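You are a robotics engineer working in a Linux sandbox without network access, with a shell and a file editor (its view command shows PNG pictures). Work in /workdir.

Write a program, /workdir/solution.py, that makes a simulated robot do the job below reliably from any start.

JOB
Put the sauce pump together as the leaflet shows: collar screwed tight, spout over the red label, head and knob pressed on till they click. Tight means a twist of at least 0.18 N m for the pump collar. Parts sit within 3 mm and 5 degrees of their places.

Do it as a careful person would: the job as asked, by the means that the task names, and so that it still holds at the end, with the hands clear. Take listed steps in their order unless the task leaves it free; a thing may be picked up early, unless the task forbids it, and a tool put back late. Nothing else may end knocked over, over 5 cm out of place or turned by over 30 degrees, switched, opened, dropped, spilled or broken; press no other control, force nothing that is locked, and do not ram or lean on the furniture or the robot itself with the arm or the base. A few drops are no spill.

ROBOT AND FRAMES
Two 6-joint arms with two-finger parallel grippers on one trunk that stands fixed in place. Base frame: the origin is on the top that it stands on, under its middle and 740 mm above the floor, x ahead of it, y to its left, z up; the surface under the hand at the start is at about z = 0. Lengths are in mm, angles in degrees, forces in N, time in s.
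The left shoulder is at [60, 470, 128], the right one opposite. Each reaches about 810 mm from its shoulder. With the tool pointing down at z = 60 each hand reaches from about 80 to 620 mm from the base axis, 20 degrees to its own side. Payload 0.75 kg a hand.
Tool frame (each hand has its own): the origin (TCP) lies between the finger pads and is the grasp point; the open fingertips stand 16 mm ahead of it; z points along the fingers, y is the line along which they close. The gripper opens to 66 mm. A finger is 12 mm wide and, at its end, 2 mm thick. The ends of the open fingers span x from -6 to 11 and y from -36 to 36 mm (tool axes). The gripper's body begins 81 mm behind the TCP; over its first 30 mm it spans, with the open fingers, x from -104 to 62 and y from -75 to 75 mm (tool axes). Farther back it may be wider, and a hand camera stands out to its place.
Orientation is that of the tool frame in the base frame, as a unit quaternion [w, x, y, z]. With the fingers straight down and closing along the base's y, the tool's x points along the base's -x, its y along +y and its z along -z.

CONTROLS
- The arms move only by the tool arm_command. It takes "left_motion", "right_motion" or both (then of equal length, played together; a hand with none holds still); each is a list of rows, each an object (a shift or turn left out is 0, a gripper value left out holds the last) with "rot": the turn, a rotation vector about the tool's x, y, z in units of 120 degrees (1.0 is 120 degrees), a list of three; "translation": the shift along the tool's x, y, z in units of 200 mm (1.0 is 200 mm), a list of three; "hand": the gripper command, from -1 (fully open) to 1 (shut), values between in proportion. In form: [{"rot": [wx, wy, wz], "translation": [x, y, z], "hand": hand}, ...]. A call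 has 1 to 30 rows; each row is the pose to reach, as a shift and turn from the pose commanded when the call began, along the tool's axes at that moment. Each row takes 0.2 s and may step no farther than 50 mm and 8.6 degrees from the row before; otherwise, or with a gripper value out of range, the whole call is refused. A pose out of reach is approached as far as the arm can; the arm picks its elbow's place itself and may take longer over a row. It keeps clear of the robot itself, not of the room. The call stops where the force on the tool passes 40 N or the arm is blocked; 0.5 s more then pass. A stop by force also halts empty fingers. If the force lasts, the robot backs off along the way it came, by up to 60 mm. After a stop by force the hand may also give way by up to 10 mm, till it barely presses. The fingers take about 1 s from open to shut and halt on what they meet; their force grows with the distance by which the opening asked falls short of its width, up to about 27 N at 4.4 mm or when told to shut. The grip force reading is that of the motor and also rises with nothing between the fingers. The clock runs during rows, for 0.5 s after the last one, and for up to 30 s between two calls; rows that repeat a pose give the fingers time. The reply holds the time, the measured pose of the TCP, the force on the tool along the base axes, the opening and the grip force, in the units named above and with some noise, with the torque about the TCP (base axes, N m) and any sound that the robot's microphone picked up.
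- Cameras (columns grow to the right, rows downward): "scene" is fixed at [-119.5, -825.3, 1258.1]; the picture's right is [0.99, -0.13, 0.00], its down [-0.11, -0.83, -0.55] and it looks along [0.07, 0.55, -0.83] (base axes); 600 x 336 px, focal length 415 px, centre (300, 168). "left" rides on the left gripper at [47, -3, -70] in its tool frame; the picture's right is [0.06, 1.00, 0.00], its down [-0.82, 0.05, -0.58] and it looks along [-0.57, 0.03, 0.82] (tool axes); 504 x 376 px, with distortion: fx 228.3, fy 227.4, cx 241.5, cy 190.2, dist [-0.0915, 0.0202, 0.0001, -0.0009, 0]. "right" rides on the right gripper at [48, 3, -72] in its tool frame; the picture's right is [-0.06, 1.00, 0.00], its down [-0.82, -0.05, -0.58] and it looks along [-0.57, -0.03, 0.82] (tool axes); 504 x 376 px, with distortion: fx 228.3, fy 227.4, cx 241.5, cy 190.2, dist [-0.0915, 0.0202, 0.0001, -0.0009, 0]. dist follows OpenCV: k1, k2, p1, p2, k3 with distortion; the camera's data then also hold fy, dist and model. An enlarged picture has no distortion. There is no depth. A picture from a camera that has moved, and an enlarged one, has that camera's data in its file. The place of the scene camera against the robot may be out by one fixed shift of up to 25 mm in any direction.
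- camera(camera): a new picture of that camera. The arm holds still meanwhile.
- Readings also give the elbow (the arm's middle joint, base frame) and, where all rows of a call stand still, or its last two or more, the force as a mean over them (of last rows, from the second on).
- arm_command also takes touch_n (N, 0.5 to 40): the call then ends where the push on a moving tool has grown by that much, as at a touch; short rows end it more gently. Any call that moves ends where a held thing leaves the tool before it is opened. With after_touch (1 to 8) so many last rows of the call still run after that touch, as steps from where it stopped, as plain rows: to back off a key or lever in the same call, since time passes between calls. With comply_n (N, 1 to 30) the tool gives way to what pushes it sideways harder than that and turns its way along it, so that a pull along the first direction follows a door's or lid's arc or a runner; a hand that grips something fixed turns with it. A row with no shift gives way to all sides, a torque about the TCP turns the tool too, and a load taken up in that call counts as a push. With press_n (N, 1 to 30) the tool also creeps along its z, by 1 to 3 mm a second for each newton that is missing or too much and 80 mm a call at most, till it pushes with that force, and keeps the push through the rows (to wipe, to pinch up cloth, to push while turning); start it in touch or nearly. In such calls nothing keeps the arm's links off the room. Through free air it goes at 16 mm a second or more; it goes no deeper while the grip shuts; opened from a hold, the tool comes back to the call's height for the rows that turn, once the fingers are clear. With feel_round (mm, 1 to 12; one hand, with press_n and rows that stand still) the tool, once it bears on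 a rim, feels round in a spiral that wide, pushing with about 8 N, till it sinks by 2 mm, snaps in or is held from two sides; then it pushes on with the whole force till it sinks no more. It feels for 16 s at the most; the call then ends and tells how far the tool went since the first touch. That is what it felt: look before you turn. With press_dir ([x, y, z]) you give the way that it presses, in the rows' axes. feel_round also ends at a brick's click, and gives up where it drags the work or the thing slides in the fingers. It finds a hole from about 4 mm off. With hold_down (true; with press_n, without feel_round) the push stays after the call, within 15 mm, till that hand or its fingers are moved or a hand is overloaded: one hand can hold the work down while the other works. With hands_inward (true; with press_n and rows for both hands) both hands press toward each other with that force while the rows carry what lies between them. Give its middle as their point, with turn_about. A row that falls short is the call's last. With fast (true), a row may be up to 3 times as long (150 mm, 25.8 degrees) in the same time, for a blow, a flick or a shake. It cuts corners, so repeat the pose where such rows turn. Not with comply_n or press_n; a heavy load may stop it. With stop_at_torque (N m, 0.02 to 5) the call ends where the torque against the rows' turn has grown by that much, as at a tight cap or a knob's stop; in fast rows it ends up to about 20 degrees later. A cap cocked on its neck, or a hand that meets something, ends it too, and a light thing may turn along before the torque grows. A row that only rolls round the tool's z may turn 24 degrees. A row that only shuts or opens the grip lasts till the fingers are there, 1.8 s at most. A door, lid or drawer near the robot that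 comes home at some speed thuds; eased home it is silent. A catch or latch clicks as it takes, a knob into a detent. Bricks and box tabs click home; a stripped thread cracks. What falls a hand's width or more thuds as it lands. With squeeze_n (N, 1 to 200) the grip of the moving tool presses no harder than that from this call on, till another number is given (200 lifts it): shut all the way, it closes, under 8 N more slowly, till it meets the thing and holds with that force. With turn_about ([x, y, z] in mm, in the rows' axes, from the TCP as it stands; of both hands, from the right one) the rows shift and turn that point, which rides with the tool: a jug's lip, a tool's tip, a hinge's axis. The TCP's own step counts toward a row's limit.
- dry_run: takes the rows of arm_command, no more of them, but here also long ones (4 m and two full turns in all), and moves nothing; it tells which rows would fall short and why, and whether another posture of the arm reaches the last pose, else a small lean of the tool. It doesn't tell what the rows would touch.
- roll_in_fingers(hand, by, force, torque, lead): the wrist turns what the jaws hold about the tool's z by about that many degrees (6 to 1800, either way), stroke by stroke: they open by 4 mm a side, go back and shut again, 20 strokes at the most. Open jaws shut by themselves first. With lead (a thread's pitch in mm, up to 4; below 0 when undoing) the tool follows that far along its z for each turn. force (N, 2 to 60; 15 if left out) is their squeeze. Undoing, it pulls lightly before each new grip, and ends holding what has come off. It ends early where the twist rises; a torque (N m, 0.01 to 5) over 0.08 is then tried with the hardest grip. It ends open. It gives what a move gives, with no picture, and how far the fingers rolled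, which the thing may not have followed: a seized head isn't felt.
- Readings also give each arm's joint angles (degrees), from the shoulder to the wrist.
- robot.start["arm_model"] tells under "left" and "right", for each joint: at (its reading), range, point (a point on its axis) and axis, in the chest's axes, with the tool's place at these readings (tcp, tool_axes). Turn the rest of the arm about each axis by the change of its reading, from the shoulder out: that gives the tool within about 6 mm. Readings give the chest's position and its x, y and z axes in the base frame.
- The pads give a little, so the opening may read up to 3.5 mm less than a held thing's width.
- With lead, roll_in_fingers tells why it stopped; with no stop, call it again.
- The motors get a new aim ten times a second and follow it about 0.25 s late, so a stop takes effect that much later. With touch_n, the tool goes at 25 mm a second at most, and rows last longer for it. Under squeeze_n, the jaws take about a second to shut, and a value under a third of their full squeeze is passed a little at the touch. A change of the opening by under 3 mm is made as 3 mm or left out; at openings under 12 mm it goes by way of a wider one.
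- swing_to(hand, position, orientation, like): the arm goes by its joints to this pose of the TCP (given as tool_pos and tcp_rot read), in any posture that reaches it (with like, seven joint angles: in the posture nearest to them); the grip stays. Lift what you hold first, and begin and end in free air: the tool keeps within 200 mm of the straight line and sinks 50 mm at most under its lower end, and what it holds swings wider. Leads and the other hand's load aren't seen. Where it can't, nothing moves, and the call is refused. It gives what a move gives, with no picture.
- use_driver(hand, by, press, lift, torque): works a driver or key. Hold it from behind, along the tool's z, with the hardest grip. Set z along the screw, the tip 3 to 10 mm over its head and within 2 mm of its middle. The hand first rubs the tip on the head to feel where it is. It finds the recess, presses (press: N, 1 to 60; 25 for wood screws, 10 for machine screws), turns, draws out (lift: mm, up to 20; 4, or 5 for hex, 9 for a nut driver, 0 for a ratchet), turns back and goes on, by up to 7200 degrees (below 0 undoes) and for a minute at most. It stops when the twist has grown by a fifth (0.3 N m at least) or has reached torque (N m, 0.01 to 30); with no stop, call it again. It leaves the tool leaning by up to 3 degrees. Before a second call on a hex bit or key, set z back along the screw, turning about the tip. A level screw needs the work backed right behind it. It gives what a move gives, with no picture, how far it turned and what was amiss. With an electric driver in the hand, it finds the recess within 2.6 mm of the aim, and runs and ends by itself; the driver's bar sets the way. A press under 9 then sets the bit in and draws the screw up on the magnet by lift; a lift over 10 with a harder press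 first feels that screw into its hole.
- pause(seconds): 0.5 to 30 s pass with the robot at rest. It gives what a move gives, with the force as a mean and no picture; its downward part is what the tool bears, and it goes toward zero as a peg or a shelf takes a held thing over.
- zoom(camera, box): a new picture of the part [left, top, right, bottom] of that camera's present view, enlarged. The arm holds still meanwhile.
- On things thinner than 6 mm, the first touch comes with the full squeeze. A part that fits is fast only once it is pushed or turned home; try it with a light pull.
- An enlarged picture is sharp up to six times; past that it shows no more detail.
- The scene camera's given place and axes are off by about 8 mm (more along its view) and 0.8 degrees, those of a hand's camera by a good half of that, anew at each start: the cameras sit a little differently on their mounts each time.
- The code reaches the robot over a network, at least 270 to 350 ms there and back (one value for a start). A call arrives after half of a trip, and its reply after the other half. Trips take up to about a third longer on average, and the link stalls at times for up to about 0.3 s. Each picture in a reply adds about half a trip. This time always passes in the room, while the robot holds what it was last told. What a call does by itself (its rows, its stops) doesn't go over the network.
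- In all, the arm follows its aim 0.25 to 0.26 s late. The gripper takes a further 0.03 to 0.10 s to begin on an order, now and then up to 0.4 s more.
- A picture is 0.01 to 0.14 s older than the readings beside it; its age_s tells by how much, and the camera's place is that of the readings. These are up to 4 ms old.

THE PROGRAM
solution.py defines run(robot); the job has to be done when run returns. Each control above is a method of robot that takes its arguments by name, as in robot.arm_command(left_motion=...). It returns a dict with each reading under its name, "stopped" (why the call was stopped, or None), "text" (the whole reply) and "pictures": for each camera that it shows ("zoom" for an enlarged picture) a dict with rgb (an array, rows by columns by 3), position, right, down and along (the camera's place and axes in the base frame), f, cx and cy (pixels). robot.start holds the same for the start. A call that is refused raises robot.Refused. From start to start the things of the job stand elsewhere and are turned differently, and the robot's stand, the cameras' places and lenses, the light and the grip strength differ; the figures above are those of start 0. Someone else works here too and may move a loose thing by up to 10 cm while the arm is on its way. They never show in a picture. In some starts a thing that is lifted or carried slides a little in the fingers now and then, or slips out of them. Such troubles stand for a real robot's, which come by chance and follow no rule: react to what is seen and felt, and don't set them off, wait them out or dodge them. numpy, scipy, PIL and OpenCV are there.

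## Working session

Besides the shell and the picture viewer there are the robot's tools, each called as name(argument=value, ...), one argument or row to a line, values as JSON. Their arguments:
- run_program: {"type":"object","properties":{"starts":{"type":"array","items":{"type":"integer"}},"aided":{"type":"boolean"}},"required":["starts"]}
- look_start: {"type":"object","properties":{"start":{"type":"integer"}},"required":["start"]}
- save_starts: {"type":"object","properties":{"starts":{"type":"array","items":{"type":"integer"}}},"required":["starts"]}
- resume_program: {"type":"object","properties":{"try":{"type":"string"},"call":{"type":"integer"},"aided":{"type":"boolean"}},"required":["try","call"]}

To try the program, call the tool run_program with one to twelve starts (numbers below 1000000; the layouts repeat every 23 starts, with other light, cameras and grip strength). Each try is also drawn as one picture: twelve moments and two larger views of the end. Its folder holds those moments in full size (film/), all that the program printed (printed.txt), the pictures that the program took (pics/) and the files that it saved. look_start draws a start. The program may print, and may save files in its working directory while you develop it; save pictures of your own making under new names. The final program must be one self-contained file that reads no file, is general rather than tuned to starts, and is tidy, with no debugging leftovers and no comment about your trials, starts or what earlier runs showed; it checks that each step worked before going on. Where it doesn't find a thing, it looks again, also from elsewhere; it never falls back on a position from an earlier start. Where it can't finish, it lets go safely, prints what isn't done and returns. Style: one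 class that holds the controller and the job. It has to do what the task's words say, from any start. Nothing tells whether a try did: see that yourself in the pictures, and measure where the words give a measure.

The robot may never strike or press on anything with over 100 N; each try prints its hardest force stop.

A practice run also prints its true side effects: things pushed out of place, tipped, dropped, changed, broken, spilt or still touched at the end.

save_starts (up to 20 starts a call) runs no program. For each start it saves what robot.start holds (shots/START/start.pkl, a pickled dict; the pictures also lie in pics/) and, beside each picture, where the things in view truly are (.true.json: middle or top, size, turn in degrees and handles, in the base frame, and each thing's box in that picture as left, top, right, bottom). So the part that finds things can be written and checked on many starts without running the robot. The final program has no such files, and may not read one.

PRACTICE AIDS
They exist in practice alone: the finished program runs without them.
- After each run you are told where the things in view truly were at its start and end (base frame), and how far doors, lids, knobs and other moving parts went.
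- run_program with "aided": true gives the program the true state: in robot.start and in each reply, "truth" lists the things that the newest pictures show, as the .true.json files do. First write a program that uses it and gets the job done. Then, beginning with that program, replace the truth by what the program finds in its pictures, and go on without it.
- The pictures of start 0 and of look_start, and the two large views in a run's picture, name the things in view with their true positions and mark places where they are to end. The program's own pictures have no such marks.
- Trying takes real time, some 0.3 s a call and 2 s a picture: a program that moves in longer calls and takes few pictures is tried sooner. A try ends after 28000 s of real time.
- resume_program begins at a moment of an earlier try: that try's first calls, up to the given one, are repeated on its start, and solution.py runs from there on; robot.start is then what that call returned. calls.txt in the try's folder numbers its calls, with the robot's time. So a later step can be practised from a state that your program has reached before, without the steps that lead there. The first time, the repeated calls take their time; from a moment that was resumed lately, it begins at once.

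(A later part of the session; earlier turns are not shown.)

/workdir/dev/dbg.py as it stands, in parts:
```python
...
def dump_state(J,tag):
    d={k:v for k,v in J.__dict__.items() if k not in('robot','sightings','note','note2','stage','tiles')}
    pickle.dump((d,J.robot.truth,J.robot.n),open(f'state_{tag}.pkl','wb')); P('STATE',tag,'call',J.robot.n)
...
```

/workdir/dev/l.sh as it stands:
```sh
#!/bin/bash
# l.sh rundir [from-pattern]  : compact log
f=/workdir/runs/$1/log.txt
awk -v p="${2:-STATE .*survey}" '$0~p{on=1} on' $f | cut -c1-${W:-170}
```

```bash
cd /workdir && sed -i "s/not in('robot','sightings','note','note2','stage','tiles')}/not in('robot','sightings','note','note2','stage','tiles','trouble')}; t=getattr(J,'trouble',None); d['trouble']=t and SimpleNamespace(lost=getattr(t,'lost',None))/" dev/dbg.py && rm -f runs/038_start{95,86}/state_*{trouble,crash}.pkl; python3 dev/s.py 038 | cut -c1-420; W=150 dev/l.sh 038_start95 | tail -n +14 | head -14 | cut -c1-150; W=150 dev/l.sh 038_start86 | tail -n +14 | grep -v "^ *File\|^    " | head -30
```

```text
038_start70 cpu 164 mem 316 ERR cylinder [ 7.1 -2.6  0. ]; ERR collar [-8.1  1.5  0. ]; lid R (0,21,0) 64 0.98; cylinder L (15,127,0) 59 0.86; ball L (0,11.5,0) 35 0.98; spring L (0,54,0) 44 0.84; piston L (15,64,0) 34 0.88; collar R (0,15,0) 66.0 0.94; scr right -315 0.0; ring L (-15,10.5,0) 48 0.85; head L (-60,6,0) 48 0.55; sp1.7; knob R (-15,10,0) 58 0.85; knob R (-15,14,0) 58 0.75; sp1.6; END
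038_start79 cpu 165 mem 366 lid R (0,21,0) 64 0.96; cylinder L (15,127,0) 59 0.86; ball L (-15,11.5,0) 35 0.88; spring L (0,54,0) 44 0.96; piston L (0,64,0) 34 0.98; collar R (0,15,0) 66.0 0.81; scr left -315 0.0; ring L (0,10.5,0) 48 0.97; head L (60,6,3.5) 38 0.33; sp-0.4; knob R (-15,10,0) 58 0.84; sp-0.3; END
038_start80 cpu 174 mem 373 lid R (-15,21,0) 64 0.86; cylinder L (0,127,0) 59 0.91; ball L (0,11.5,0) 35 0.97; spring L (0,54,0) 44 0.96; piston L (0,64,0) 34 0.96; collar R (-15,15,0) 66.0 0.84; scr left -315 0.0; ring L (0,10.5,0) 48 0.98; head L (0,18,0) 48 0.9; sp-0.5; knob R (-30,10,0) 58 0.77; knob R (-30,14,0) 58 0.7; sp-0.7; END
038_start83 cpu 178 mem 398 lid R (-15,21,0) 64 0.86; cylinder L (15,127,0) 59 0.86; ball L (0,11.5,0) 35 0.98; spring L (0,54,0) 44 0.98; piston L (0,64,0) 34 0.98; collar R (30,15,0) 66.0 0.78; scr left -315 0.0; ring L (0,10.5,0) 48 0.98; head L (0,18,0) 48 0.9; sp0.3; knob R (-30,10,0) 58 0.77; knob R (-30,14,0) 58 0.69; sp0.2; END
038_start86 cpu 149 mem 391 ERR spring None; lid R (0,21,0) 64 0.94; 
   !! the lid is not home  @?; 
   CRASH File "solution.py", line 2175, in stage | File "solution.py", line 2146, in dump_state | _pickle.PicklingError: Can't pickle <class '<run_path>.Trouble'>: import of module '<run_path>' failed
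038_start87 cpu 170 mem 371 lid R (0,21,0) 64 0.95; cylinder L (15,127,0) 59 0.87; ball L (0,11.5,0) 35 0.95; spring L (-60,54,0) 44 0.6; piston L (0,64,0) 34 0.96; collar R (0,15,0) 66.0 0.96; scr right -315 0.0; ring L (0,10.5,0) 48 0.95; head L (90,16,3.5) 21 0.29; sp-0.2; knob R (-15,10,0) 58 0.85; sp0.4; END
038_start89 cpu 182 mem 381 lid R (0,21,0) 64 0.92; cylinder L (15,127,0) 59 0.87; ball L (0,11.5,0) 35 0.89; spring L (0,54,0) 44 0.97; piston L (-75,54,0) 34 0.49; collar R (-15,15,0) 66.0 0.86; scr left -315 0.0; ring L (0,10.5,0) 48 0.91; head L (-60,6,0) 48 0.54; sp0.7; knob L (-15,10,0) 58 0.83; sp0.3; END
038_start90 cpu 171 mem 389 lid R (0,21,0) 64 0.96; cylinder L (15,127,0) 59 0.87; ball L (0,11.5,0) 35 0.97; spring R (0,54,0) 44 0.9; piston L (0,64,0) 34 0.96; collar R (0,15,0) 66.0 0.96; scr left -315 0.0; ring L (0,10.5,0) 48 0.97; head L (75,6,0) 48 0.51; head L (90,6,0) 48 0.45; sp1.9; knob R (-15,10,0) 58 0.84; knob R (-15,14,0) 58 0.76; sp1.4; END
038_start91 cpu 155 mem 369 lid R (0,21,0) 64 0.95; cylinder L (30,127,0) 59 0.79; ball R (0,11.5,0) 35 0.97; spring R (0,54,0) 44 0.97; piston L (15,64,0) 34 0.88; collar R (0,15,0) 66.0 0.95; scr right -315 0.0; ring L (15,10.5,0) 48 0.91; head L (-60,6,0) 48 0.55; sp-0.3; knob R (-30,10,0) 58 0.77; sp-0.5; END
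038_start95 cpu 132 mem 395 ERR board [ 35.8 -49.5   0. ]; ERR lid [ 37.5 -53.7  -0.2]; ERR cylinder [ 37.7 -48.8   0. ]; ERR ball [ 37.1 -48.8   0. ]; ERR spring [ 37.6 -51.    0. ]; ERR piston [ 34.3 -48.6   0. ]; ERR collar [ 38.  -52.5  -0.2]; ERR ring [ 37.  -48.9   0. ]; ERR head [ 36.3 -49.   -0.3]; ERR knob [ 37.1 -52.4   0. ]; lid R (0,21,0) 64 0.95; 
   !! the crock is not where it was  @?; 
   CRASH File "solution.py", line 2175, in stage | File "solution.py", line 2146, in dump_state | _pickle.PicklingError: Can't pickle <class '<run_path>.Trouble'>: import of module '<run_path>' failed
  fit 173 lid right 0.76/0.76 249 moved [ 0.9 -0.8 -0.5 -0.1  0.   0.1] tilt 0.1 vs truth [-2.5 -0.2 -0.7] 0
  fit 175 lid right 0.76/0.76 281 moved [ 0.2  0.4 -0.2 -0.1  0.   0. ] tilt 0.0 vs truth [-2.3  0.1 -0.9] 0
  steer right 2 [1.5]
  steer right 1.5 [1.6, 1.8, 0.9]
at grip [-0.88 -0.04  0.24 -0.01 -0.05  0.21]
gap 43.5 44 33.0
  fit 182 lid right 0.72/0.72 315 moved [ 0.2  0.1  0.   0.1 -0.3 -0.3] tilt 0.3 vs truth [-2.6  0.3 -0.2] 0
  fit 185 lid right 0.70/0.70 315 moved [-0.  -0.1  0.  -0.   0.  -0.1] tilt 0.8 vs truth [-2.1  3.5 -0.4] 1
  fit 186 crock right 0.20/0.00 61 moved [  1.3 -11.8  -1.5  -0.3   0.1   0.2] tilt 0.3 vs truth [-39.6  42.4  -1.5] 0
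TROUBLE the crock is not where it was 
cpu 132 mem 395
CRASH ^^^^^^^^
  File "solution.py", line 1855, in put
    T = self.offer(hand)
  fit 226 lid right 0.77/0.77 275 moved [-0.1  0.9 -0.3 -0.1 -0.1  0.1] tilt 0.1 vs truth [ 0.1 -2.1 -0.5] 0
  fit 228 lid right 0.72/0.72 259 moved [-0.5  0.1 -0.1 -0.1 -0.1 -0.1] tilt 0.2 vs truth [-0.3 -2.  -0.6] 0
  steer right 2 [3.9, 1.1]
  steer right 1.5 [1.1]
at grip [ 1.07  0.13 -0.21  0.06 -0.2  -0.17]
gap 43.7 44 27.9
  fit 234 lid right 0.69/0.69 291 moved [ 0.3  0.1 -0.3  0.  -0.2 -0.1] tilt 0.9 vs truth [-0.2 -1.9 -0.3] 1
  fit 238 lid right 0.61/0.61 271 moved [ 1.  -0.9 -5.  -1.  -0.8 -1.5] tilt 1.3 vs truth [ 1.6 -0.9  0.8] 1
  fit 239 crock right 0.74/0.74 96 moved [ 0.8 -0.2 -0.   0.   0.   0.5] tilt 0.0 vs truth [ 2.1 -1.4 -0. ] 0
  fit 242 lid right 0.60/0.60 271 moved [-0.  0.  0.  0. -0.  0.] tilt 0.6 vs truth [ 2.3 -1.2  1.8] 0
  steer right 0.9 [0.4]
  fit 244 lid right 0.65/0.65 271 moved [-0.  0. -0. -0. -0. -0.] tilt 0.2 vs truth [ 2.3 -1.2  1.6] 0
  steer right 1.2 [1.2]
  st h5 246 lag [ 0.2 -0.2 -1.2 -0.1 -0.  -0.2] F [0.9, 1.6, -3.0] M [0.13, 0.12, -0.01] gap 43.7  []
  st h-1 247 lag [ 0.5  0.5  2.1  0.1 -0.2 -0.2] F [-0.5, -0.2, 1.2] M [0.19, -0.21, -0.26] gap 43.7  []
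  st h-4 248 lag [ 0.5  0.4  5.   0.5 -0.1  0. ] F [0.8, 2.5, 7.6] M [-0.36, 0.24, 0.01] gap 43.7  []
  fit 249 lid right 0.65/0.65 270 moved [-0.  -0.1  0.1 -0.3 -0.1 -0.2] tilt 0.2 vs truth [ 1.6 -0.9  0.6] 0
  fit 257 crock right 0.77/0.77 80 moved [ 0.2  1.2  0.1  0.1 -0.1 -0.2] tilt 0.1 vs truth [ 2.3 -0.3  0.1] 0
  fit 258 lid right 0.71/0.71 475 moved [-0.  -0.   2.2  0.2 -0.2  0.1] tilt 0.3 vs truth [ 1.2 -0.4  1.7] 0
inspect lid [0.  0.  2.2] 0.3
TROUBLE the lid is not home 
cpu 149 mem 391
CRASH Traceback (most recent call last):
<run_path>.Trouble: the lid is not home

During handling of the above exception, another exception occurred:

Traceback (most recent call last):
_pickle.PicklingError: Can't pickle <class '<run_path>.Trouble'>: import of module '<run_path>' failed
```

```bash
cd /workdir && wc -l src/*.py && cat dev/build.py && cat dev/dbg.py
```

```text
    86 src/a_geometry.py
   213 src/b_shapes.py
    98 src/c_parts.py
   305 src/d_vision.py
   142 src/e_arm.py
   280 src/m_motion.py
   430 src/n_looking.py
   166 src/o_planning.py
   256 src/p_handling.py
   147 src/q_job.py
  2123 total
import glob,sys,re
def source(): return ''.join(open(f).read() for f in sorted(glob.glob('/workdir/src/*.py')))
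def final():
    keep=[l for l in source().splitlines() if not re.search(r'file=LOG|# dev$|self\.(note|note2|stage)\(',l)]
    return '\n'.join(keep)+'\n\n\ndef run(robot):\n    PumpJob(robot).run()\n'
if __name__=='__main__':
    if sys.argv[1:]==['final']: s=final()
    else:
        s=source()
        for f in sys.argv[1:]: s+='\n'+open(f).read()
    compile(s,'solution.py','exec'); open('/workdir/solution.py','w').write(s); print(len(s.splitlines()),'lines')
import pickle,time
np.set_printoptions(precision=2,suppress=True,linewidth=170)
TRUE={'crock':'sauce crock','lid':'crock lid','cylinder':'pump cylinder','ball':'valve ball','spring':'pump spring','piston':'pump piston','ring':'portion ring','collar':'pump collar','head':'spout head','knob':'pump knob','board':'blue peg board'}
def P(*a): print(*a,file=LOG)
class Spy:
    def __init__(s,robot): s.r=robot; s.start=robot.start; s.Refused=robot.Refused; s.truth={}; s.note(robot.start); s.last=None; s.n=0
    def note(s,r):
        if 'truth' in r:
            t=r['truth']; t=t if isinstance(t,list) else t['things']
            s.truth.update({a['name']:a for a in t})
    def __getattr__(s,k):
        def f(**kw):
            s.n+=1; r=getattr(s.r,k)(**kw); s.note(r); s.last=r; return r
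        return f
    def pose(s,n):
        t=s.truth.get(TRUE.get(n))
        return t and shift([*t['centre'][:2],t['foot_top_z'][0]])@turn(Z*t['yaw'])
def slim(view): return dict(rgb=view.rgb,f=view.f,cx=view.centre[0]+.5,cy=view.centre[1]+.5,pose=view.pose,camera=view.camera,tool=getattr(view,'tool',None))
import os,glob
def dump_state(J,tag):
    d={k:v for k,v in J.__dict__.items() if k not in('robot','sightings','note','note2','stage','tiles','trouble')}; t=getattr(J,'trouble',None); d['trouble']=t and SimpleNamespace(lost=getattr(t,'lost',None))
    pickle.dump((d,J.robot.truth,J.robot.n),open(f'state_{tag}.pkl','wb')); P('STATE',tag,'call',J.robot.n)
def load_state(robot,path):
    J=PumpJob.__new__(PumpJob); d,truth,n=pickle.load(open(path,'rb')); J.__dict__.update(d); J.robot=robot; robot.truth={**truth,**robot.truth}; robot.n=n; return J
def drawfit(view,shape,T,col=(0,255,0),im=None):
    im=view.rgb[...,::-1].copy() if im is None else im
    e=edges_seen(view,shape,T,pitch=7)
    for p,a in zip(e.pixels,e.along): cv2.line(im,tuple(((p-a)*16).astype(int)),tuple(((p+a)*16).astype(int)),col,1,cv2.LINE_AA,4)
    return im
def watch(J):
    os.makedirs('fits',exist_ok=True); k=[0]
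    def note(name,fit,T):
        k[0]+=1; v=fit.view; im=drawfit(v,PARTS[name].shape,fit.pose); tag=f'{J.robot.n:04d}_{k[0]:03d}_{name}'
        cv2.putText(im,f'{tag} {fit.score:.2f}',(4,18),0,0.6,(0,255,255),2); cv2.imwrite(f'fits/{tag}.jpg',im)
        t=J.robot.truth.get(TRUE.get(name)); m=apply(fit.pose,PARTS[name].middle)
        P('  fit',J.robot.n,name,v.camera,'%.2f/%.2f'%(fit.score,fit.belief),fit.count,'moved',np.r_[m-apply(T,PARTS[name].middle),gap_between(T,fit.pose)[3:]].round(1),'tilt %.1f'%angle_between(Z,fit.pose[:3,2]),*(('vs truth',(m-t['centre']).round(1),t['tilt']) if t else ()))
        if getattr(J,'keep',0): pickle.dump((dict(slim(v),gap=J.arms[v.camera].gap if v.camera in HANDS else 0),name,T,fit.pose,J.poses(),t),open(f'fits/{tag}.pkl','wb'))
    J.note=note; J.note2=lambda hand,T,tag: st(J,hand,T,tag)
def tr(J,*names):
    for n in names:
        t=J.robot.truth.get(TRUE[n]); P('  TRUE',n,t and (t['centre'],t['foot_top_z'],t['yaw'],t['tilt']))
def st(J,hand,T=None,tag=''):
    r=J.reply; P('  st',tag,J.robot.n,'lag',gap_between(T,J.tool(hand)).round(1) if T is not None else '', 'F',r.get(hand+'_mean force') or r[hand+'_ft_force'],'M',r[hand+'_wrist_torque'],'gap',r[hand+'_finger_gap'],r['stopped'] or '',[l for l in r['text'].splitlines() if 'sound' in l.lower() or 'heard' in l.lower()])


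def harness(robot,state=None,keep=0,fn=None):
    import traceback
    robot=Spy(robot); J=load_state(robot,state) if state else PumpJob(robot); watch(J); J.keep=keep
    if state: J.trouble=getattr(J,'trouble',None); J.dropped=getattr(J,'dropped',set()); J.take_in(dict(robot.start,text='')) if 'left_tool_pos' in robot.start else 0
    def stage(tag):
        P('cpu %.0f mem %d'%(time.process_time(),__import__('resource').getrusage(0).ru_maxrss>>10)); dump_state(J,f'{robot.n}_{tag}')
        if tag in TRUE: tr(J,tag,'crock')
        if tag=='survey' and robot.truth:
            off=J.places['crock'][:3,3]-robot.pose('crock')[:3,3]; P('off',off,'yaw',wrap(heading(J.places['crock'][:3,0])-robot.truth[TRUE['crock']]['yaw']))
            for n in ('board',*STEPS):
                t=robot.truth.get(TRUE[n])
                if t: P('  ERR',n,t['centre'],t['tilt'],(apply(J.places[n],PARTS[n].middle)-t['centre']-off).round(1) if n in J.places else None, round(angle_between(Z,J.places[n][:3,2])) if n in J.places else '')
    J.stage=stage
    def resume(J):
        first=0 if J.step is None else STEPS.index(J.step)+('trouble' not in state)
        for name in STEPS[first:]:
            if not J.attempt(J.fit_in,name): break
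        J.attempt(J.clear_away)
    try: (fn or (resume if state else PumpJob.run))(J); P('END')
    except Exception: P('CRASH',traceback.format_exc()[-1500:]); dump_state(J,'crash')
```

```bash
cd /workdir && cat src/q_job.py
```

```text
    # ------------------------------------------------------------ the job

    def inspect(self, name):
        """Sees whether a part, which may have slid down since, is on its mate; tells how far above its seat."""
        thing = PARTS[name]
        beneath = 'crock' if name == 'lid' else 'lid'
        hand = self.look_closely(name, beneath, axes=3, leans=(0, 20, 40))
        self.see_pump(hand, beneath)
        fall = max(0, self.places[name][2, 3] - thing.loose)
        fit = max((self.examine(hand, name, T, spread_in(T, [0.7, 0.7, 2.5], [0.5, 0.5, 2], T), spread_in(T, [3, 3, 6], 5, T))
                   for drop in np.linspace(fall, 0, int(fall / 7 + 1.5)) for T in [shift(-drop * Z) @ self.places[name]]),
                  key=lambda fit: fit.score)
        off = fit.pose[:3, 3] - self.seat(name)[:3, 3]
        print('inspect', name, off.round(1), round(angle_between(Z, fit.pose[:3, 2]), 1), file=LOG)
        if fit.score < SURE:
            raise Trouble(f'the {name} is not to be seen on the {thing.mate}', name if self.failures else None)
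        if norm(off[:2]) > 5 or angle_between(Z, fit.pose[:3, 2]) > 10 or name == 'lid' and off[2] > 2.5:
            self.mounted.remove(name)
            self.places[name] = fit.pose
            raise Trouble(f'the {name} does not sit on the {thing.mate}')
        self.places[name] = shift(Z * off[2]) @ self.seat(name) @ turn(Z * self.spin_of(fit.pose))
        return off[2]

    def look_down_bore(self, name):
        """Makes sure that a part is in the cylinder: it shows there, or else nowhere else."""
        mouth = self.seat('cylinder')[:3, 3] + Z * PARTS['cylinder'].face[0]
        for variety in (0, 1):
            hand = self.stand_off(mouth, 130, lambda hand, T: 1 + variety * self.rng.uniform(), [-20])
            self.places[name] = self.seat(name)
            if hand:
                self.see_pump(hand, 'cylinder')
                if self.examine(hand, name, self.places[name], spread_of([0.5, 0.5, 2], 0), ignoring=['lid']).score > GLIMPSE[name]:
                    return
        self.forget(name)
        self.find([name], 4)
        if name in self.places:
            raise Trouble(f'the {name} has fallen beside the cylinder')
        self.mount(name, self.seat(name))

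    def finish(self, name):
        """Brings a part that is on its mate home, and makes sure of it."""
        if name in INSIDE:
            return self.look_down_bore(name)
        high = self.inspect(name)
        if name == 'collar':
            self.screw()
            high = self.inspect(name)
        elif high > 1.5 and name != 'lid' or name in CLICKING and name not in self.clicked:
            self.press(name)
            high = self.inspect(name)
        if high > (3 if self.failures else 2.2):
            raise Trouble(f'the {name} is not home')
        if name in CLICKING and name not in self.clicked and self.failures < 2:
            raise Trouble(f'the {name} has not clicked')
        self.places[name][2, 3] = PARTS[name].seat
        if name in CLICKING:
            self.point_spout()

    def fit_in(self):
        """Does what is left to do for the part whose turn it is."""
        name = self.step
        if name not in self.mounted:
            hand = self.holder()
            if hand and self.failures in (3, 5):
                hand = self.set_down(hand)
            if not hand and name not in self.places:
                self.find([name], 10)
                if name not in self.places:
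                    self.dropped.add(name)
                    raise Trouble(f'the {name} is nowhere to be seen')
            self.put(hand or self.fetch(name))
        self.finish(name)

    def holder(self):
        return next((hand for hand, arm in self.arms.items() if arm.held), None)

    def forget(self, name):
        """Gives up the place of a part, so that it is looked for again."""
        self.last_seen[name] = self.places.pop(name)[:3, 3]
        if name in self.mounted:
            self.mounted.remove(name)

    def mount(self, name, T):
        """Notes that a part has been let go at T, over its mate."""
        self.places[name] = shift(Z * (T[2, 3] - PARTS[name].seat)) @ self.seat(name) @ turn(Z * self.spin_of(T))
        self.mounted.append(name)

    def lose_hold(self, hand):
        """Notes where a part that has slipped out of the fingers may be."""
        arm = self.arms[hand]
        name, T, arm.held = arm.held, self.tool(hand) @ arm.hold, None
        self.dropped.add(name)
        self.last_seen[name] = T[:3, 3]
        if norm((T - self.seat(name))[:2, 3]) < 6:
            self.mount(name, shift(Z * (PARTS[name].entry - T[2, 3])) @ T)
        self.set_gap(hand, OPENING)

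    def recover(self):
        """Brings the hands clear and what is known up to date after a step has gone wrong."""
        for hand, arm in self.arms.items():
            self.set_gap(hand, 0 if arm.held else min(arm.gap + 10, OPENING))
            if arm.held and arm.gap < 4:
                self.lose_hold(hand)
            if self.room(hand, arm.q, self.obstacles(), load=self.load(hand)) < 10:
                self.glide(hand, shift(30 * Z) @ self.tool(hand) if arm.held else self.tool(hand) @ shift(-40 * Z))
        lost = getattr(self.trouble, 'lost', None)
        if lost in STEPS and lost in self.places:
            self.forget(lost)
        if lost:
            self.find_bases_again()
        self.trouble = None

    def attempt(self, action, step=None):
        """Tries an action some times, setting right in between what has gone wrong. Tells whether it worked."""
        self.step = step
        for self.failures in range(8):
            try:
                if self.trouble:
                    self.recover()
                action()
                self.stage(step or action.__name__)
                return True
            except (Trouble, ValueError, self.robot.Refused) as error:
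                self.trouble = error
                print('TROUBLE', error, '' if isinstance(error, Trouble) else __import__('traceback').format_exc()[-900:], file=LOG)
                self.stage('trouble')
        print(f'Given up: {self.trouble}.')
        return False

    def survey(self):
        self.find_label(self.calibrate())
        self.find(STEPS)

    def clear_away(self):
        if self.holder():
            self.set_down(self.holder())
        for hand in HANDS:
            self.rest(hand)

    def run(self):
        to_do = list(STEPS)
        if self.attempt(self.survey):
            while to_do and self.attempt(self.fit_in, to_do[0]):
                del to_do[0]
        self.attempt(self.clear_away)
        print('Not done: ' + ', '.join(to_do) if to_do else 'The pump is put together.')
```

```bash
cd /workdir && cat src/n_looking.py
```

```text
    # ------------------------------------------------------------ looking

    def eye(self, camera, q, errors=None):
        """Where a camera truly is, that of a hand when its joints read q."""
        if camera == 'scene':
            return nudged(camera_pose(self.lenses[camera]), self.scene_error if errors is None else errors)
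        arm = self.arms[camera]
        return true_pose(arm, q, arm.errors if errors is None else errors) @ arm.mount

    def view_of(self, camera, picture):
        q = self.arms[camera].q if camera in HANDS else None
        view = make_view(picture, self.eye(camera, q))
        view.camera, view.q = camera, q
        if camera in HANDS:
            view.tool = self.tool(camera)
            view.screens = [(fingers(self.arms[camera].gap), view.tool)]
        return view

    def look(self, camera, points=None, margin=15):
        """A view from a camera: the whole, or enlarged round these points if it can show them."""
        if points is None:
            return self.view_of(camera, self.robot.camera(camera=camera)['pictures'][camera])
        lens = self.lenses[camera]
        local = apply(inv(self.eye(camera, camera in HANDS and self.arms[camera].q)), points)
        flat = local[:, :2] / np.maximum(local[:, 2:], 10)
        square = np.minimum((flat ** 2).sum(1, keepdims=True), 2)
        flat = flat * np.polyval([*lens.get('dist', [0, 0])[1::-1], 1], square)
        size = np.array(lens['rgb'].shape[1::-1])
        half = lens['f'] * (np.ptp(flat, axis=0) / 2 + margin / max(local[:, 2].min(), 10))
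        half = size * np.clip((half / size).max(), 1 / 12, 1 / 2)
        middle = lens['f'] * (flat.min(0) + flat.max(0)) / 2 + [lens['cx'], lens['cy']]
        middle = np.clip(middle, half, size - half)
        box = np.r_[middle - half, middle + half].tolist()
        return self.view_of(camera, self.robot.zoom(camera=camera, box=box)['pictures']['zoom'])

    def vantage(self, hand, point, distance, facing, lean, roll=0):
        """The tool's pose that has the point this far from its camera, clear of the fingers."""
        ahead = self.arms[hand].mount[:3, 3] + distance * apply(turn(-20 * Y), Z)
        return tool_pose(point, facing, lean, roll) @ shift(-ahead)

    def screens(self, *but):
        return [([piece for piece in PARTS[name].shape if piece is not MAT], T)
                for name, T in self.poses().items() if name not in but]

    def examine(self, camera, name, T, spread, wide=None, ignoring=()):
        """Fits a part, thought to be near T, to an enlarged picture; farther off only if that is clearly better."""
        thing = PARTS[name]
        view = self.look(camera, apply(T, thing.hull), 10 + 2 * norm(spread[0]))
        view.screens = view.screens + self.screens(name, *ignoring) + [(ROBOT[:2], np.eye(4))]
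        fits = []
        for phase, (steps, handicap) in itertools.product(
                thing.phases, ((spread, 0), (3 * spread if wide is None else wide, 0.06))):
            fit = fit_pose(view, thing.shape, T @ turn(Z * phase), steps)
            inner = body_points(view, thing, fit.pose)
            fit.view, fit.pose, fit.score = view, fit.pose @ turn(-Z * phase), fit.seen - handicap
            fit.belief = fit.score * looks_like(view, thing, inner) if fit.count > 30 and len(inner) > 8 else 0
            fits.append(fit)
        fit = max(fits, key=lambda fit: fit.score)
        self.note(name, fit, T)
        return fit

    def examine_loose(self, camera, name, T, doubt):
        """Examines a part that rests about so far from T: level, or else propped on something."""
        thing = PARTS[name]
        middle = shift(apply(T, thing.middle))
        tall = thing.middle[2] * T[2, 2] > 25
        tilts = np.array([0.4, 0.4, doubt]) * (name != 'ball')
        lean = 4 if tall else min(30, 600 / thing.radius)
        fit = self.examine(camera, name, T, spread_in(middle, [doubt, doubt, 0.8], tilts, T),
                           spread_in(middle, [2 * doubt, 2 * doubt, 3], tilts * [lean, lean, 2], T))
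        high, ray = self.height_over_floor(name, fit.pose), fit.pose[:3, 3] - fit.view.pose[:3, 3]
        if camera == 'scene' or thing.shiny and abs(high) < 6:
            fit.pose = shift(-ray * np.clip(high, -12, 12) / ray[2]) @ fit.pose
        return fit

    def outlook_from(self, hand, tool, *ignoring):
        """What a hand's camera would have before it with the tool at that pose, without the picture."""
        arm, lens = self.arms[hand], self.lenses[hand]
        screens = [(fingers(arm.gap), tool), (ROBOT[:2], np.eye(4))] + self.screens(arm.held, *ignoring)
        if arm.held:
            screens.append((PARTS[arm.held].shape, tool @ arm.hold))
        return SimpleNamespace(pose=tool @ arm.mount, f=lens['f'], centre=np.array([lens['cx'], lens['cy']]),
                               size=np.array(lens['rgb'].shape[1::-1]), screens=screens)

    def shown(self, hand, tool, name, axes=2):
        """How well, along its worst of so many base axes, a hand's camera would place a part from there."""
        edges = edges_seen(self.outlook_from(hand, tool, name), PARTS[name].shape, self.places[name])
        slopes = np.einsum('ni,nij->nj', edges.normals, edges.motion)[:, :axes]
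        return abs(np.linalg.eigvalsh(slopes.T * np.maximum(edges.weights, 0) @ slopes)[0]) ** 0.25

    def stand_off(self, point, distance, worth, leans=(-20, 0, 20, 40)):
        """Takes the hand that is best for it to look at a point; worth rates a hand and its pose."""
        options = []
        for hand, lean, facing in itertools.product(HANDS, leans, range(0, 360, 30)):
            T = self.vantage(hand, point, distance, facing, lean)
            ease = self.ease(hand, [T])
            if ease > 0.3 and self.free(hand, T, self.obstacles(), OPENING, 25) == 1:
                way = np.abs(readings_for(self.arms[hand], T) - self.arms[hand].q) @ [1, 1, 1, 0.3, 0.3, 0.3]
                options.append((worth(hand, T) * ease ** 0.2 / (1 + way / 600) * self.whim(), hand, T))
        for _, hand, T in sorted(options, key=lambda option: -option[0]):
            if self.reaches(hand, T):
                self.go(hand, T)
                self.set_gap(hand, OPENING)
                return hand
        return self.stand_off(point, distance + 60, worth) if distance < 400 else None

    def look_closely(self, name, *also, axes=2, leans=(-20, 0, 20, 40)):
        """Takes a hand to where its camera shows a part, and maybe some others, well."""
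        thing = PARTS[name]
        point = apply(self.places[name], thing.middle)
        point[2] = max(point[2], PARTS['cylinder'].entry) if name in self.mounted and name != 'lid' else point[2]
        hand = self.stand_off(point, 135 + thing.radius, lambda hand, T: self.shown(hand, T, name, axes) * np.prod(
            [self.shown(hand, T, other_name) ** 0.5 for other_name in also]), leans)
        if not hand:
            raise Trouble(f'no hand can look at the {name}')
        return hand

    # ------------------------------------------------------------ finding the parts

    def floor(self, points, name=None):
        """The height at which a part would rest at these points: on the table, a board, a peg or the lid."""
        heights = np.zeros(len(points))
        for base in {'board', 'mat', 'lid'} & {*BASES, *self.mounted} & {*self.places}:
            top = PARTS[base].shape[0]
            under = within(top, apply(inv(self.places[base]), points) * [1, 1, 0] + Z * (top.low + 1))
            heights[under] = np.maximum(heights[under], self.places[base][2, 3] + top.profile[:, 1].max())
        for perch in apply(self.places['board'], PERCHES) if name == 'ball' else ():
            heights[norm((points - perch)[:, :2], axis=1) < 11] = perch[2]
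        return heights

    def height_over_floor(self, name, T):
        points = apply(T, PARTS[name].middle * [[1, 1, 0]] if name == 'ball' else PARTS[name].hull)
        return (points[:, 2] - self.floor(points, name)).min()

    def known_bodies(self, view, but):
        """Clouds of points for the robot and all that is known to stand on the table and boards."""
        clouds = [apply(T, piece.points) for shape, T in [(ROBOT, np.eye(4)), *self.screens(but)]
                  for piece in shape]
        star = np.vstack([np.eye(3), -np.eye(3)])
        for hand, arm in self.arms.items():
            links = arm_balls(arm, arm.q)
            for balls in (links[:-2], links[-2:], moved_balls(self.tool(hand), hand_balls(arm.gap)))[:2 + (hand != view.camera)]:
                clouds.append((balls[:, None, :3] + balls[:, None, 3:] * star).reshape(-1, 3))
        return clouds

    def sift(self, view, name, middle, half):
        """The best guesses, with their scores, for each way that a part may rest in a square of the table."""
        thing = PARTS[name]
        grain = norm(middle - view.pose[:3, 3]) / view.f
        explain(view, self.known_bodies(view, name), grain)
        guesses = []
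        for rest in thing.rests + thing.fallen * (name in self.dropped):
            period = thing.period if abs(rest[2, 2]) > 0.9 else 360
            step = max(2.5 * grain, thing.radius / (9 if period else 20))
            steps = np.arange(-half, half + step, step)
            spots = middle + np.array(np.meshgrid(steps, steps, 0)).reshape(3, -1).T
            spots[:, 2] = self.floor(spots, name) * (name in STEPS)
            centres = spots + apply(rest, thing.middle)
            free = on_table(spots) & in_frame(view, project(view, centres))
            free &= (view.calm[cells_of(view, centres)] < 0.5 * thing.radius + 4) | (spots[:, 2] > BOARD)
            free[free] = distances(centres[free], self.obstacles(name, 'board'), 6) > 5
            if free.any():
                yaws = np.linspace(0, period, int(np.radians(period) * thing.radius / 2 / step) + 1, endpoint=False)
                found = [guess for yaw in yaws for guess in scan(view, thing, shift(middle) @ turn(Z * yaw) @ rest,
                                                                 spots[free] - middle, step, period / len(yaws) / 2)]
                middles = [apply(T, thing.middle) for _, T in found]
                guesses += [found[k] for k in distinct([score for score, _ in found], middles, thing.radius, 3)]
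        view.nearness.clear()
        return guesses

    def square_view(self, camera, middle, half):
        """An enlarged view of a square of the table."""
        top = self.floor(middle + half * np.array(list(itertools.product((-1, 0, 1), (-1, 0, 1), [0])))).max() + 60
        view = self.look(camera, middle + list(itertools.product((-half, half), (-half, half), (0, top))), half / 4)
        view.square = middle, half
        return view

    def pick_out(self, name, views, tries=3):
        """Fits of the best guesses at a part in these views of squares that are worth a closer look, best first."""
        guesses = [(score - 0.12 * (norm(T[:2, 3] - self.last_place(name)[:2]) / 500) ** 2, T)
                   for view in views for score, T in self.sift(view, name, *view.square)]
        fits = []
        for score, T in sorted(guesses, key=lambda guess: -guess[0])[:tries]:
            if score > 0.2 * PARTS[name].shiny and not any(fit.belief > CERTAIN for fit in fits):
                fits.append(self.examine_loose(views[0].camera, name, T, 3))
        return sorted((fit for fit in fits if fit.belief > 0.28), key=lambda fit: -fit.belief)[:3]

    def last_place(self, name):
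        return self.last_seen.get(name, self.places['board' if name in ON_BOARD else 'crock'][:3, 3]) * [1, 1, 0]

    def can_rest(self, name, T):
        """Whether a loose part can be at T: on what is under it, and where nothing else is."""
        points = apply(T, PARTS[name].inside)
        taken = any(norm((points.mean(0) - apply(P, PARTS[n].inside.mean(0)))[:2]) < 14
                    for n, P in self.places.items() if n in STEPS[1:] and n != name)
        return (abs(self.height_over_floor(name, T)) < 14 and not taken
                and distances(points, self.obstacles(name, 'board', 'mat'), 5).min() > -4)

    def confirm(self, name, T):
        """Whether a hand's camera shows the part near T. If so, its place is noted."""
        if not self.can_rest(name, T):
            return False
        self.places[name] = T
        try:
            hand = self.look_closely(name, axes=3, leans=(0, 20, 40))
        except Trouble:
            return False
        finally:
            del self.places[name]
        fits = [self.examine_loose(hand, name, T, 4)]
        if fits[0].belief < CERTAIN:
            fits += self.pick_out(name, [self.square_view(hand, apply(T, PARTS[name].middle) * [1, 1, 0], 35)], 2)
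        fit = max(fits, key=lambda fit: fit.belief * self.can_rest(name, fit.pose))
        if fit.belief > FOUND and self.can_rest(name, fit.pose):
            self.places[name] = fit.pose
        return name in self.places

    def find_from_afar(self, names):
        """Looks for parts with the scene camera, and with a hand's where that leaves a doubt.

        Tells for each of the table's spots how well a part could have been overlooked there."""
        for hand in HANDS:
            self.rest(hand)
        views = [self.square_view('scene', middle, TILE / 2) for middle in TILES]
        doubtful = {}
        for name in names:
            doubtful[name] = self.pick_out(name, views, 8)
            for fit in doubtful[name][:self.failures < 2]:
                if fit.belief > CERTAIN and self.can_rest(name, fit.pose):
                    self.places[name] = doubtful.pop(name)[0].pose
        for name, fits in doubtful.items():
            any(self.confirm(name, fit.pose) for fit in fits)
        odds = np.full(len(SPOTS), 0.1)
        for view in views:
            middle, half = view.square
            grain = norm(middle - view.pose[:3, 3]) / view.f
            explain(view, self.known_bodies(view, None), grain)
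            odd = cv2.GaussianBlur((texture_of(view, middle) & view.unknown).astype(np.float32), (0, 0), 6 / grain)
            shown = (np.abs(SPOTS - middle).max(1) <= half) & in_frame(view, project(view, SPOTS))
            cells = cells_of(view, SPOTS[shown] + 12 * Z)
            odds[shown] = 0.004 + cv2.dilate(odd, np.ones((int(20 / grain),) * 2))[cells] ** 2 + 0.1 * ~view.unknown[cells]
        return odds

    def find(self, names, looks=10):
        """Looks all over the table for these parts: from afar, then with the hands where the odds are best."""
        def missing(wanted=names):
            return [name for name in SEARCH_ORDER if name in wanted and name not in self.poses()]

        def in_sight(hand, tool):
            view = self.outlook_from(hand, tool)
            return unhidden(view, spots[square], view.screens)

        odds = self.find_from_afar(missing(STEPS))
        spots = SPOTS + np.outer(self.floor(SPOTS) + 12, Z)
        odds *= distances(spots, self.obstacles('board'), 5) > 0
        odds *= ~within(PARTS['crock'].shape[0], apply(inv(self.places['crock']), spots * [1, 1, 0] + 3 * Z)) | (spots[:, 2] > 100)
        squares = cdist(SPOTS, SPOTS, 'chebyshev') <= 60
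        for _ in range(looks):
            if not missing():
                break
            chances = odds * sum(1 / (1 + (norm(SPOTS - self.last_place(name), axis=1) / 150) ** 3) for name in missing())
            best = np.argmax(squares @ chances)
            square = squares[best]
            hand = self.stand_off(spots[best], 240, lambda hand, T: 1e-9 + chances[square] @ in_sight(hand, T) * (2 - T[2, 2]))
            odds[square] *= np.where(in_sight(hand, self.tool(hand)), 0.05, 0.4) if hand else 0
            print('look', SPOTS[best], hand, missing(), file=LOG)
            if hand:
                view = self.square_view(hand, SPOTS[best], 70)
                for name, fits in [(name, self.pick_out(name, [view])) for name in missing()]:
                    any(self.confirm(name, fit.pose) for fit in fits if fit.belief > SURE)

    def find_bases_again(self):
        """Looks for the boards and the pump round where they stood."""
        for hand in HANDS:
            self.rest(hand)
        for name in ('board', 'mat', 'lid' if self.mounted else 'crock'):
            T, fits = self.places[name], []
            for step in itertools.product((0, -65, 65), (0, -65, 65), [0]):
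                if not any(fit.belief > CERTAIN for fit in fits):
                    fits.append(self.examine('scene', name, shift(step) @ T, spread_of([20, 20, 0.5], [0.3, 0.3, 8]),
                                             ignoring=STEPS))
            fit = max(fits, key=lambda fit: fit.belief)
            step = gap_between(T, fit.pose) * [1, 1, 0, 0, 0, 1]
            if fit.belief > FOUND and norm(step) > 6:
                print('MOVED', name, step, file=LOG)
                if name in ('crock', 'lid'):
                    self.move_pump(step, T[:3, 3])
                else:
                    self.places[name] = nudged(T, step)
                    for loose in {*STEPS} & {*self.places} - {*self.mounted}:
                        if norm((self.places[loose] - T)[:2, 3]) < PARTS[name].radius:
                            self.forget(loose)

    def find_label(self, views):
        """Turns the crock's axes so that its red label is on the side of -y."""
        spots = np.array([(x, -56.5, z) for x in range(-30, 31, 6) for z in range(30, 95, 6)], float)
        for attempt in range(3):
            sides = [self.places['crock'] @ turn(Z * yaw) for yaw in (0, 180)]
            reds = [max([0] + [np.mean(in_frame(view, project(view, apply(T, spots)))
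                                       * (colours_of(view)[cells_of(view, apply(T, spots))] == RED))
                               for view in views if unit(apply(inv(T), view.pose[:3, 3]) - spots[0])[1] < -0.15])
                    for T in sides]
            print('label', np.round(reds, 2), file=LOG)
            if max(reds) > 0.15 + 2 * min(reds):
                self.places['crock'] = sides[np.argmax(reds)]
                return
            T = sides[attempt % 2]
            hand = self.stand_off(apply(T, spots.mean(0)), 250, lambda hand, P: 1 + P[:3, 2] @ T[:3, 1])
            views = views + [self.look(hand or 'scene')]
        raise Trouble('the red label is not to be seen')

    # ------------------------------------------------------------ calibration

    def find_base(self, view, name):
        """Finds one of the big things in a view of the scene camera, and tells its fit."""
        guesses = [guess for middle in TILES - 110 * X * (name == 'leaflet')
                   for guess in self.sift(view, name, middle, TILE / 2)
                   if all(norm((guess[1] - T)[:2, 3]) > 120 for n, T in self.places.items() if n in BASES and n != name)]
        fits = []
        for _, T in sorted(guesses, key=lambda guess: -guess[0])[:10]:
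            if len(fits) < 3 or max(fit.belief for fit in fits) < 0.7:
                fits.append(self.examine('scene', name, T, spread_of(9, [1, 1, 4])))
        print(name, np.round([f.belief for f in fits], 2), file=LOG)
        fit = max(fits, key=lambda fit: fit.belief)
        if fit.belief < FOUND:
            raise Trouble(f'the {name} is nowhere to be seen')
        self.places[name] = grounded(fit)
        return fit

    def survey_postures(self, hand, count=8):
        """Postures, as unlike as may be, from which the hand's camera sees the boards or the crock."""
        arm, rng, options = self.arms[hand], np.random.default_rng(0), []
        obstacles = self.obstacles()
        for name in BASES * 150:
            point = self.places[name][:3, 3]
            facing, lean, roll = rng.uniform([-70, -20, -150], [70, 40, 150])
            T = self.vantage(hand, point, rng.uniform(300, 430), heading(point - arm.shoulder) + facing, lean, roll)
            q = joints_for(arm, T)
            if (joint_margin(q) > 8 and 190 < T[2, 3] < 350 and -5 < q[0] * arm.side * np.sign(-arm.shoulder[1]) < 150
                    and self.room(hand, q, obstacles, enough=60) > 55):
                options.append(q)
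        chosen = options[:1]
        scaled = np.array(options) / np.std(options, axis=0)
        while len(chosen) < count:
            chosen.append(options[cdist(scaled, chosen / np.std(options, axis=0)).min(1).argmax()])
        return sorted(chosen, key=lambda q: q[5])

    def adjust(self, sightings):
        """Finds the errors of the arms and the scene camera that best agree with these sightings."""
        sizes = np.r_[ARM_ERRORS, ARM_ERRORS, SCENE_ERRORS, [50, 50, 5] * len(BASES)]
        views = {id(view): view for view, _, _ in sightings}
        terms = []
        for view, name, fit in sightings:
            shake = spread_of(0.3, 0.07, fit.pose[:3, 3] - view.pose[:3, 3]) * (1 if view.camera in HANDS else 0.3)
            terms.append((id(view), name, inv(view.pose) @ fit.pose,
                          inv(np.linalg.cholesky(fit.cover + shake @ shake.T))))

        def unpack(p):
            *errors, moves = np.split(p * sizes, np.cumsum([len(ARM_ERRORS)] * 2 + [6]))
            return (dict(zip((*HANDS, 'scene'), errors)),
                    {name: nudged(self.places[name], np.array([x, y, 0, 0, 0, yaw]))
                     for name, (x, y, yaw) in zip(BASES, moves.reshape(-1, 3))})

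        @functools.lru_cache(maxsize=500)
        def eye(key, errors):
            return self.eye(views[key].camera, views[key].q, np.array(errors))

        def misfits(p):
            errors, places = unpack(p)
            return np.concatenate([p] + [
                weigh @ gap_between(eye(key, tuple(errors[views[key].camera])) @ local, places[name])
                for key, name, local, weigh in terms])

        p = np.zeros(len(sizes))
        for scale in (30, 2):
            p = least_squares(misfits, p, loss='cauchy', f_scale=scale, max_nfev=6).x
        print('adjust', np.round(norm(misfits(p)[len(p):].reshape(-1, 6), axis=1), 1), '\n', np.round(p, 1), file=LOG)
        errors, places = unpack(p)
        self.scene_error = errors['scene']
        for hand, arm in self.arms.items():
            arm.errors = errors[hand]
        self.places.update(places)

    def calibrate(self):
        """Learns where the cameras truly sit and how far the arms are from their readings."""
        for hand, arm in self.arms.items():
            view = self.look(hand)
            view.pose, view.screens = arm.mount, []
            arm.mount = inv(fit_pose(view, fingers(arm.gap), np.eye(4), spread_of(5, 0.5)).pose) @ arm.mount
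            self.travel(hand, HOME)
        scene, views = self.look('scene'), []
        from_afar = [(fit.view, name, fit) for name in BASES for fit in [self.find_base(scene, name)]]
        leaflet = self.find_base(scene, 'leaflet')
        for hand in HANDS:
            for q in self.survey_postures(hand):
                self.travel(hand, q)
                views.append(self.look(hand))
            self.travel(hand, HOME)
        for shifts, turns in ((14, 3.5), (3, 0.7)):
            sightings = list(from_afar)
            for view in views:
                view.pose = self.eye(view.camera, view.q)
                sightings += self.sight_bases(view, shifts, turns)
            self.adjust(sightings)
        self.places['leaflet'] = grounded(leaflet, self.eye('scene', None) @ inv(leaflet.view.pose))
        return views + [self.look('scene', apply(self.places['crock'], PARTS['crock'].hull))]

    def sight_bases(self, view, shifts, turns):
        """Fits the boards and the crock to a hand's view: first all as one, then each by itself."""
        eye, arm = view.pose[:3, 3], self.arms[view.camera]
        screens = [(fingers(arm.gap), view.pose @ inv(arm.mount)), (ROBOT[:2], np.eye(4))]
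        view.screens = screens
        T = shift(on_level(view, view.centre, 0))
        near = [name for name in BASES if norm(self.places[name][:3, 3] - eye) < 650]
        if not near:
            return []
        whole = [piece for name in near for piece in placed(PARTS[name].shape, inv(T) @ self.places[name])]
        spread = spread_of(shifts, turns, T[:3, 3] - eye)
        guess = search_pose(view, whole, search_pose(view, whole, T, spread), spread * 0.3)
        moved = refine_pose([view], whole, T, spread * 5, guess, (4, 4, 3, 3)).pose @ inv(T)
        sightings = []
        for name in near:
            view.screens = screens + [(PARTS[n].shape, moved @ self.places[n]) for n in near if n != name]
            fit = refine_pose([view], PARTS[name].shape, moved @ self.places[name], spread_of(15, 5), reaches=(3, 2, 2))
            if fit.seen > 0.4 and fit.count > 40:
                sightings.append((view, name, fit))
        print(view.camera, [(n, round(float(f.seen), 2), f.count) for _, n, f in sightings], file=LOG)
        view.maps, view.nearness = {}, {}
        return sightings
```

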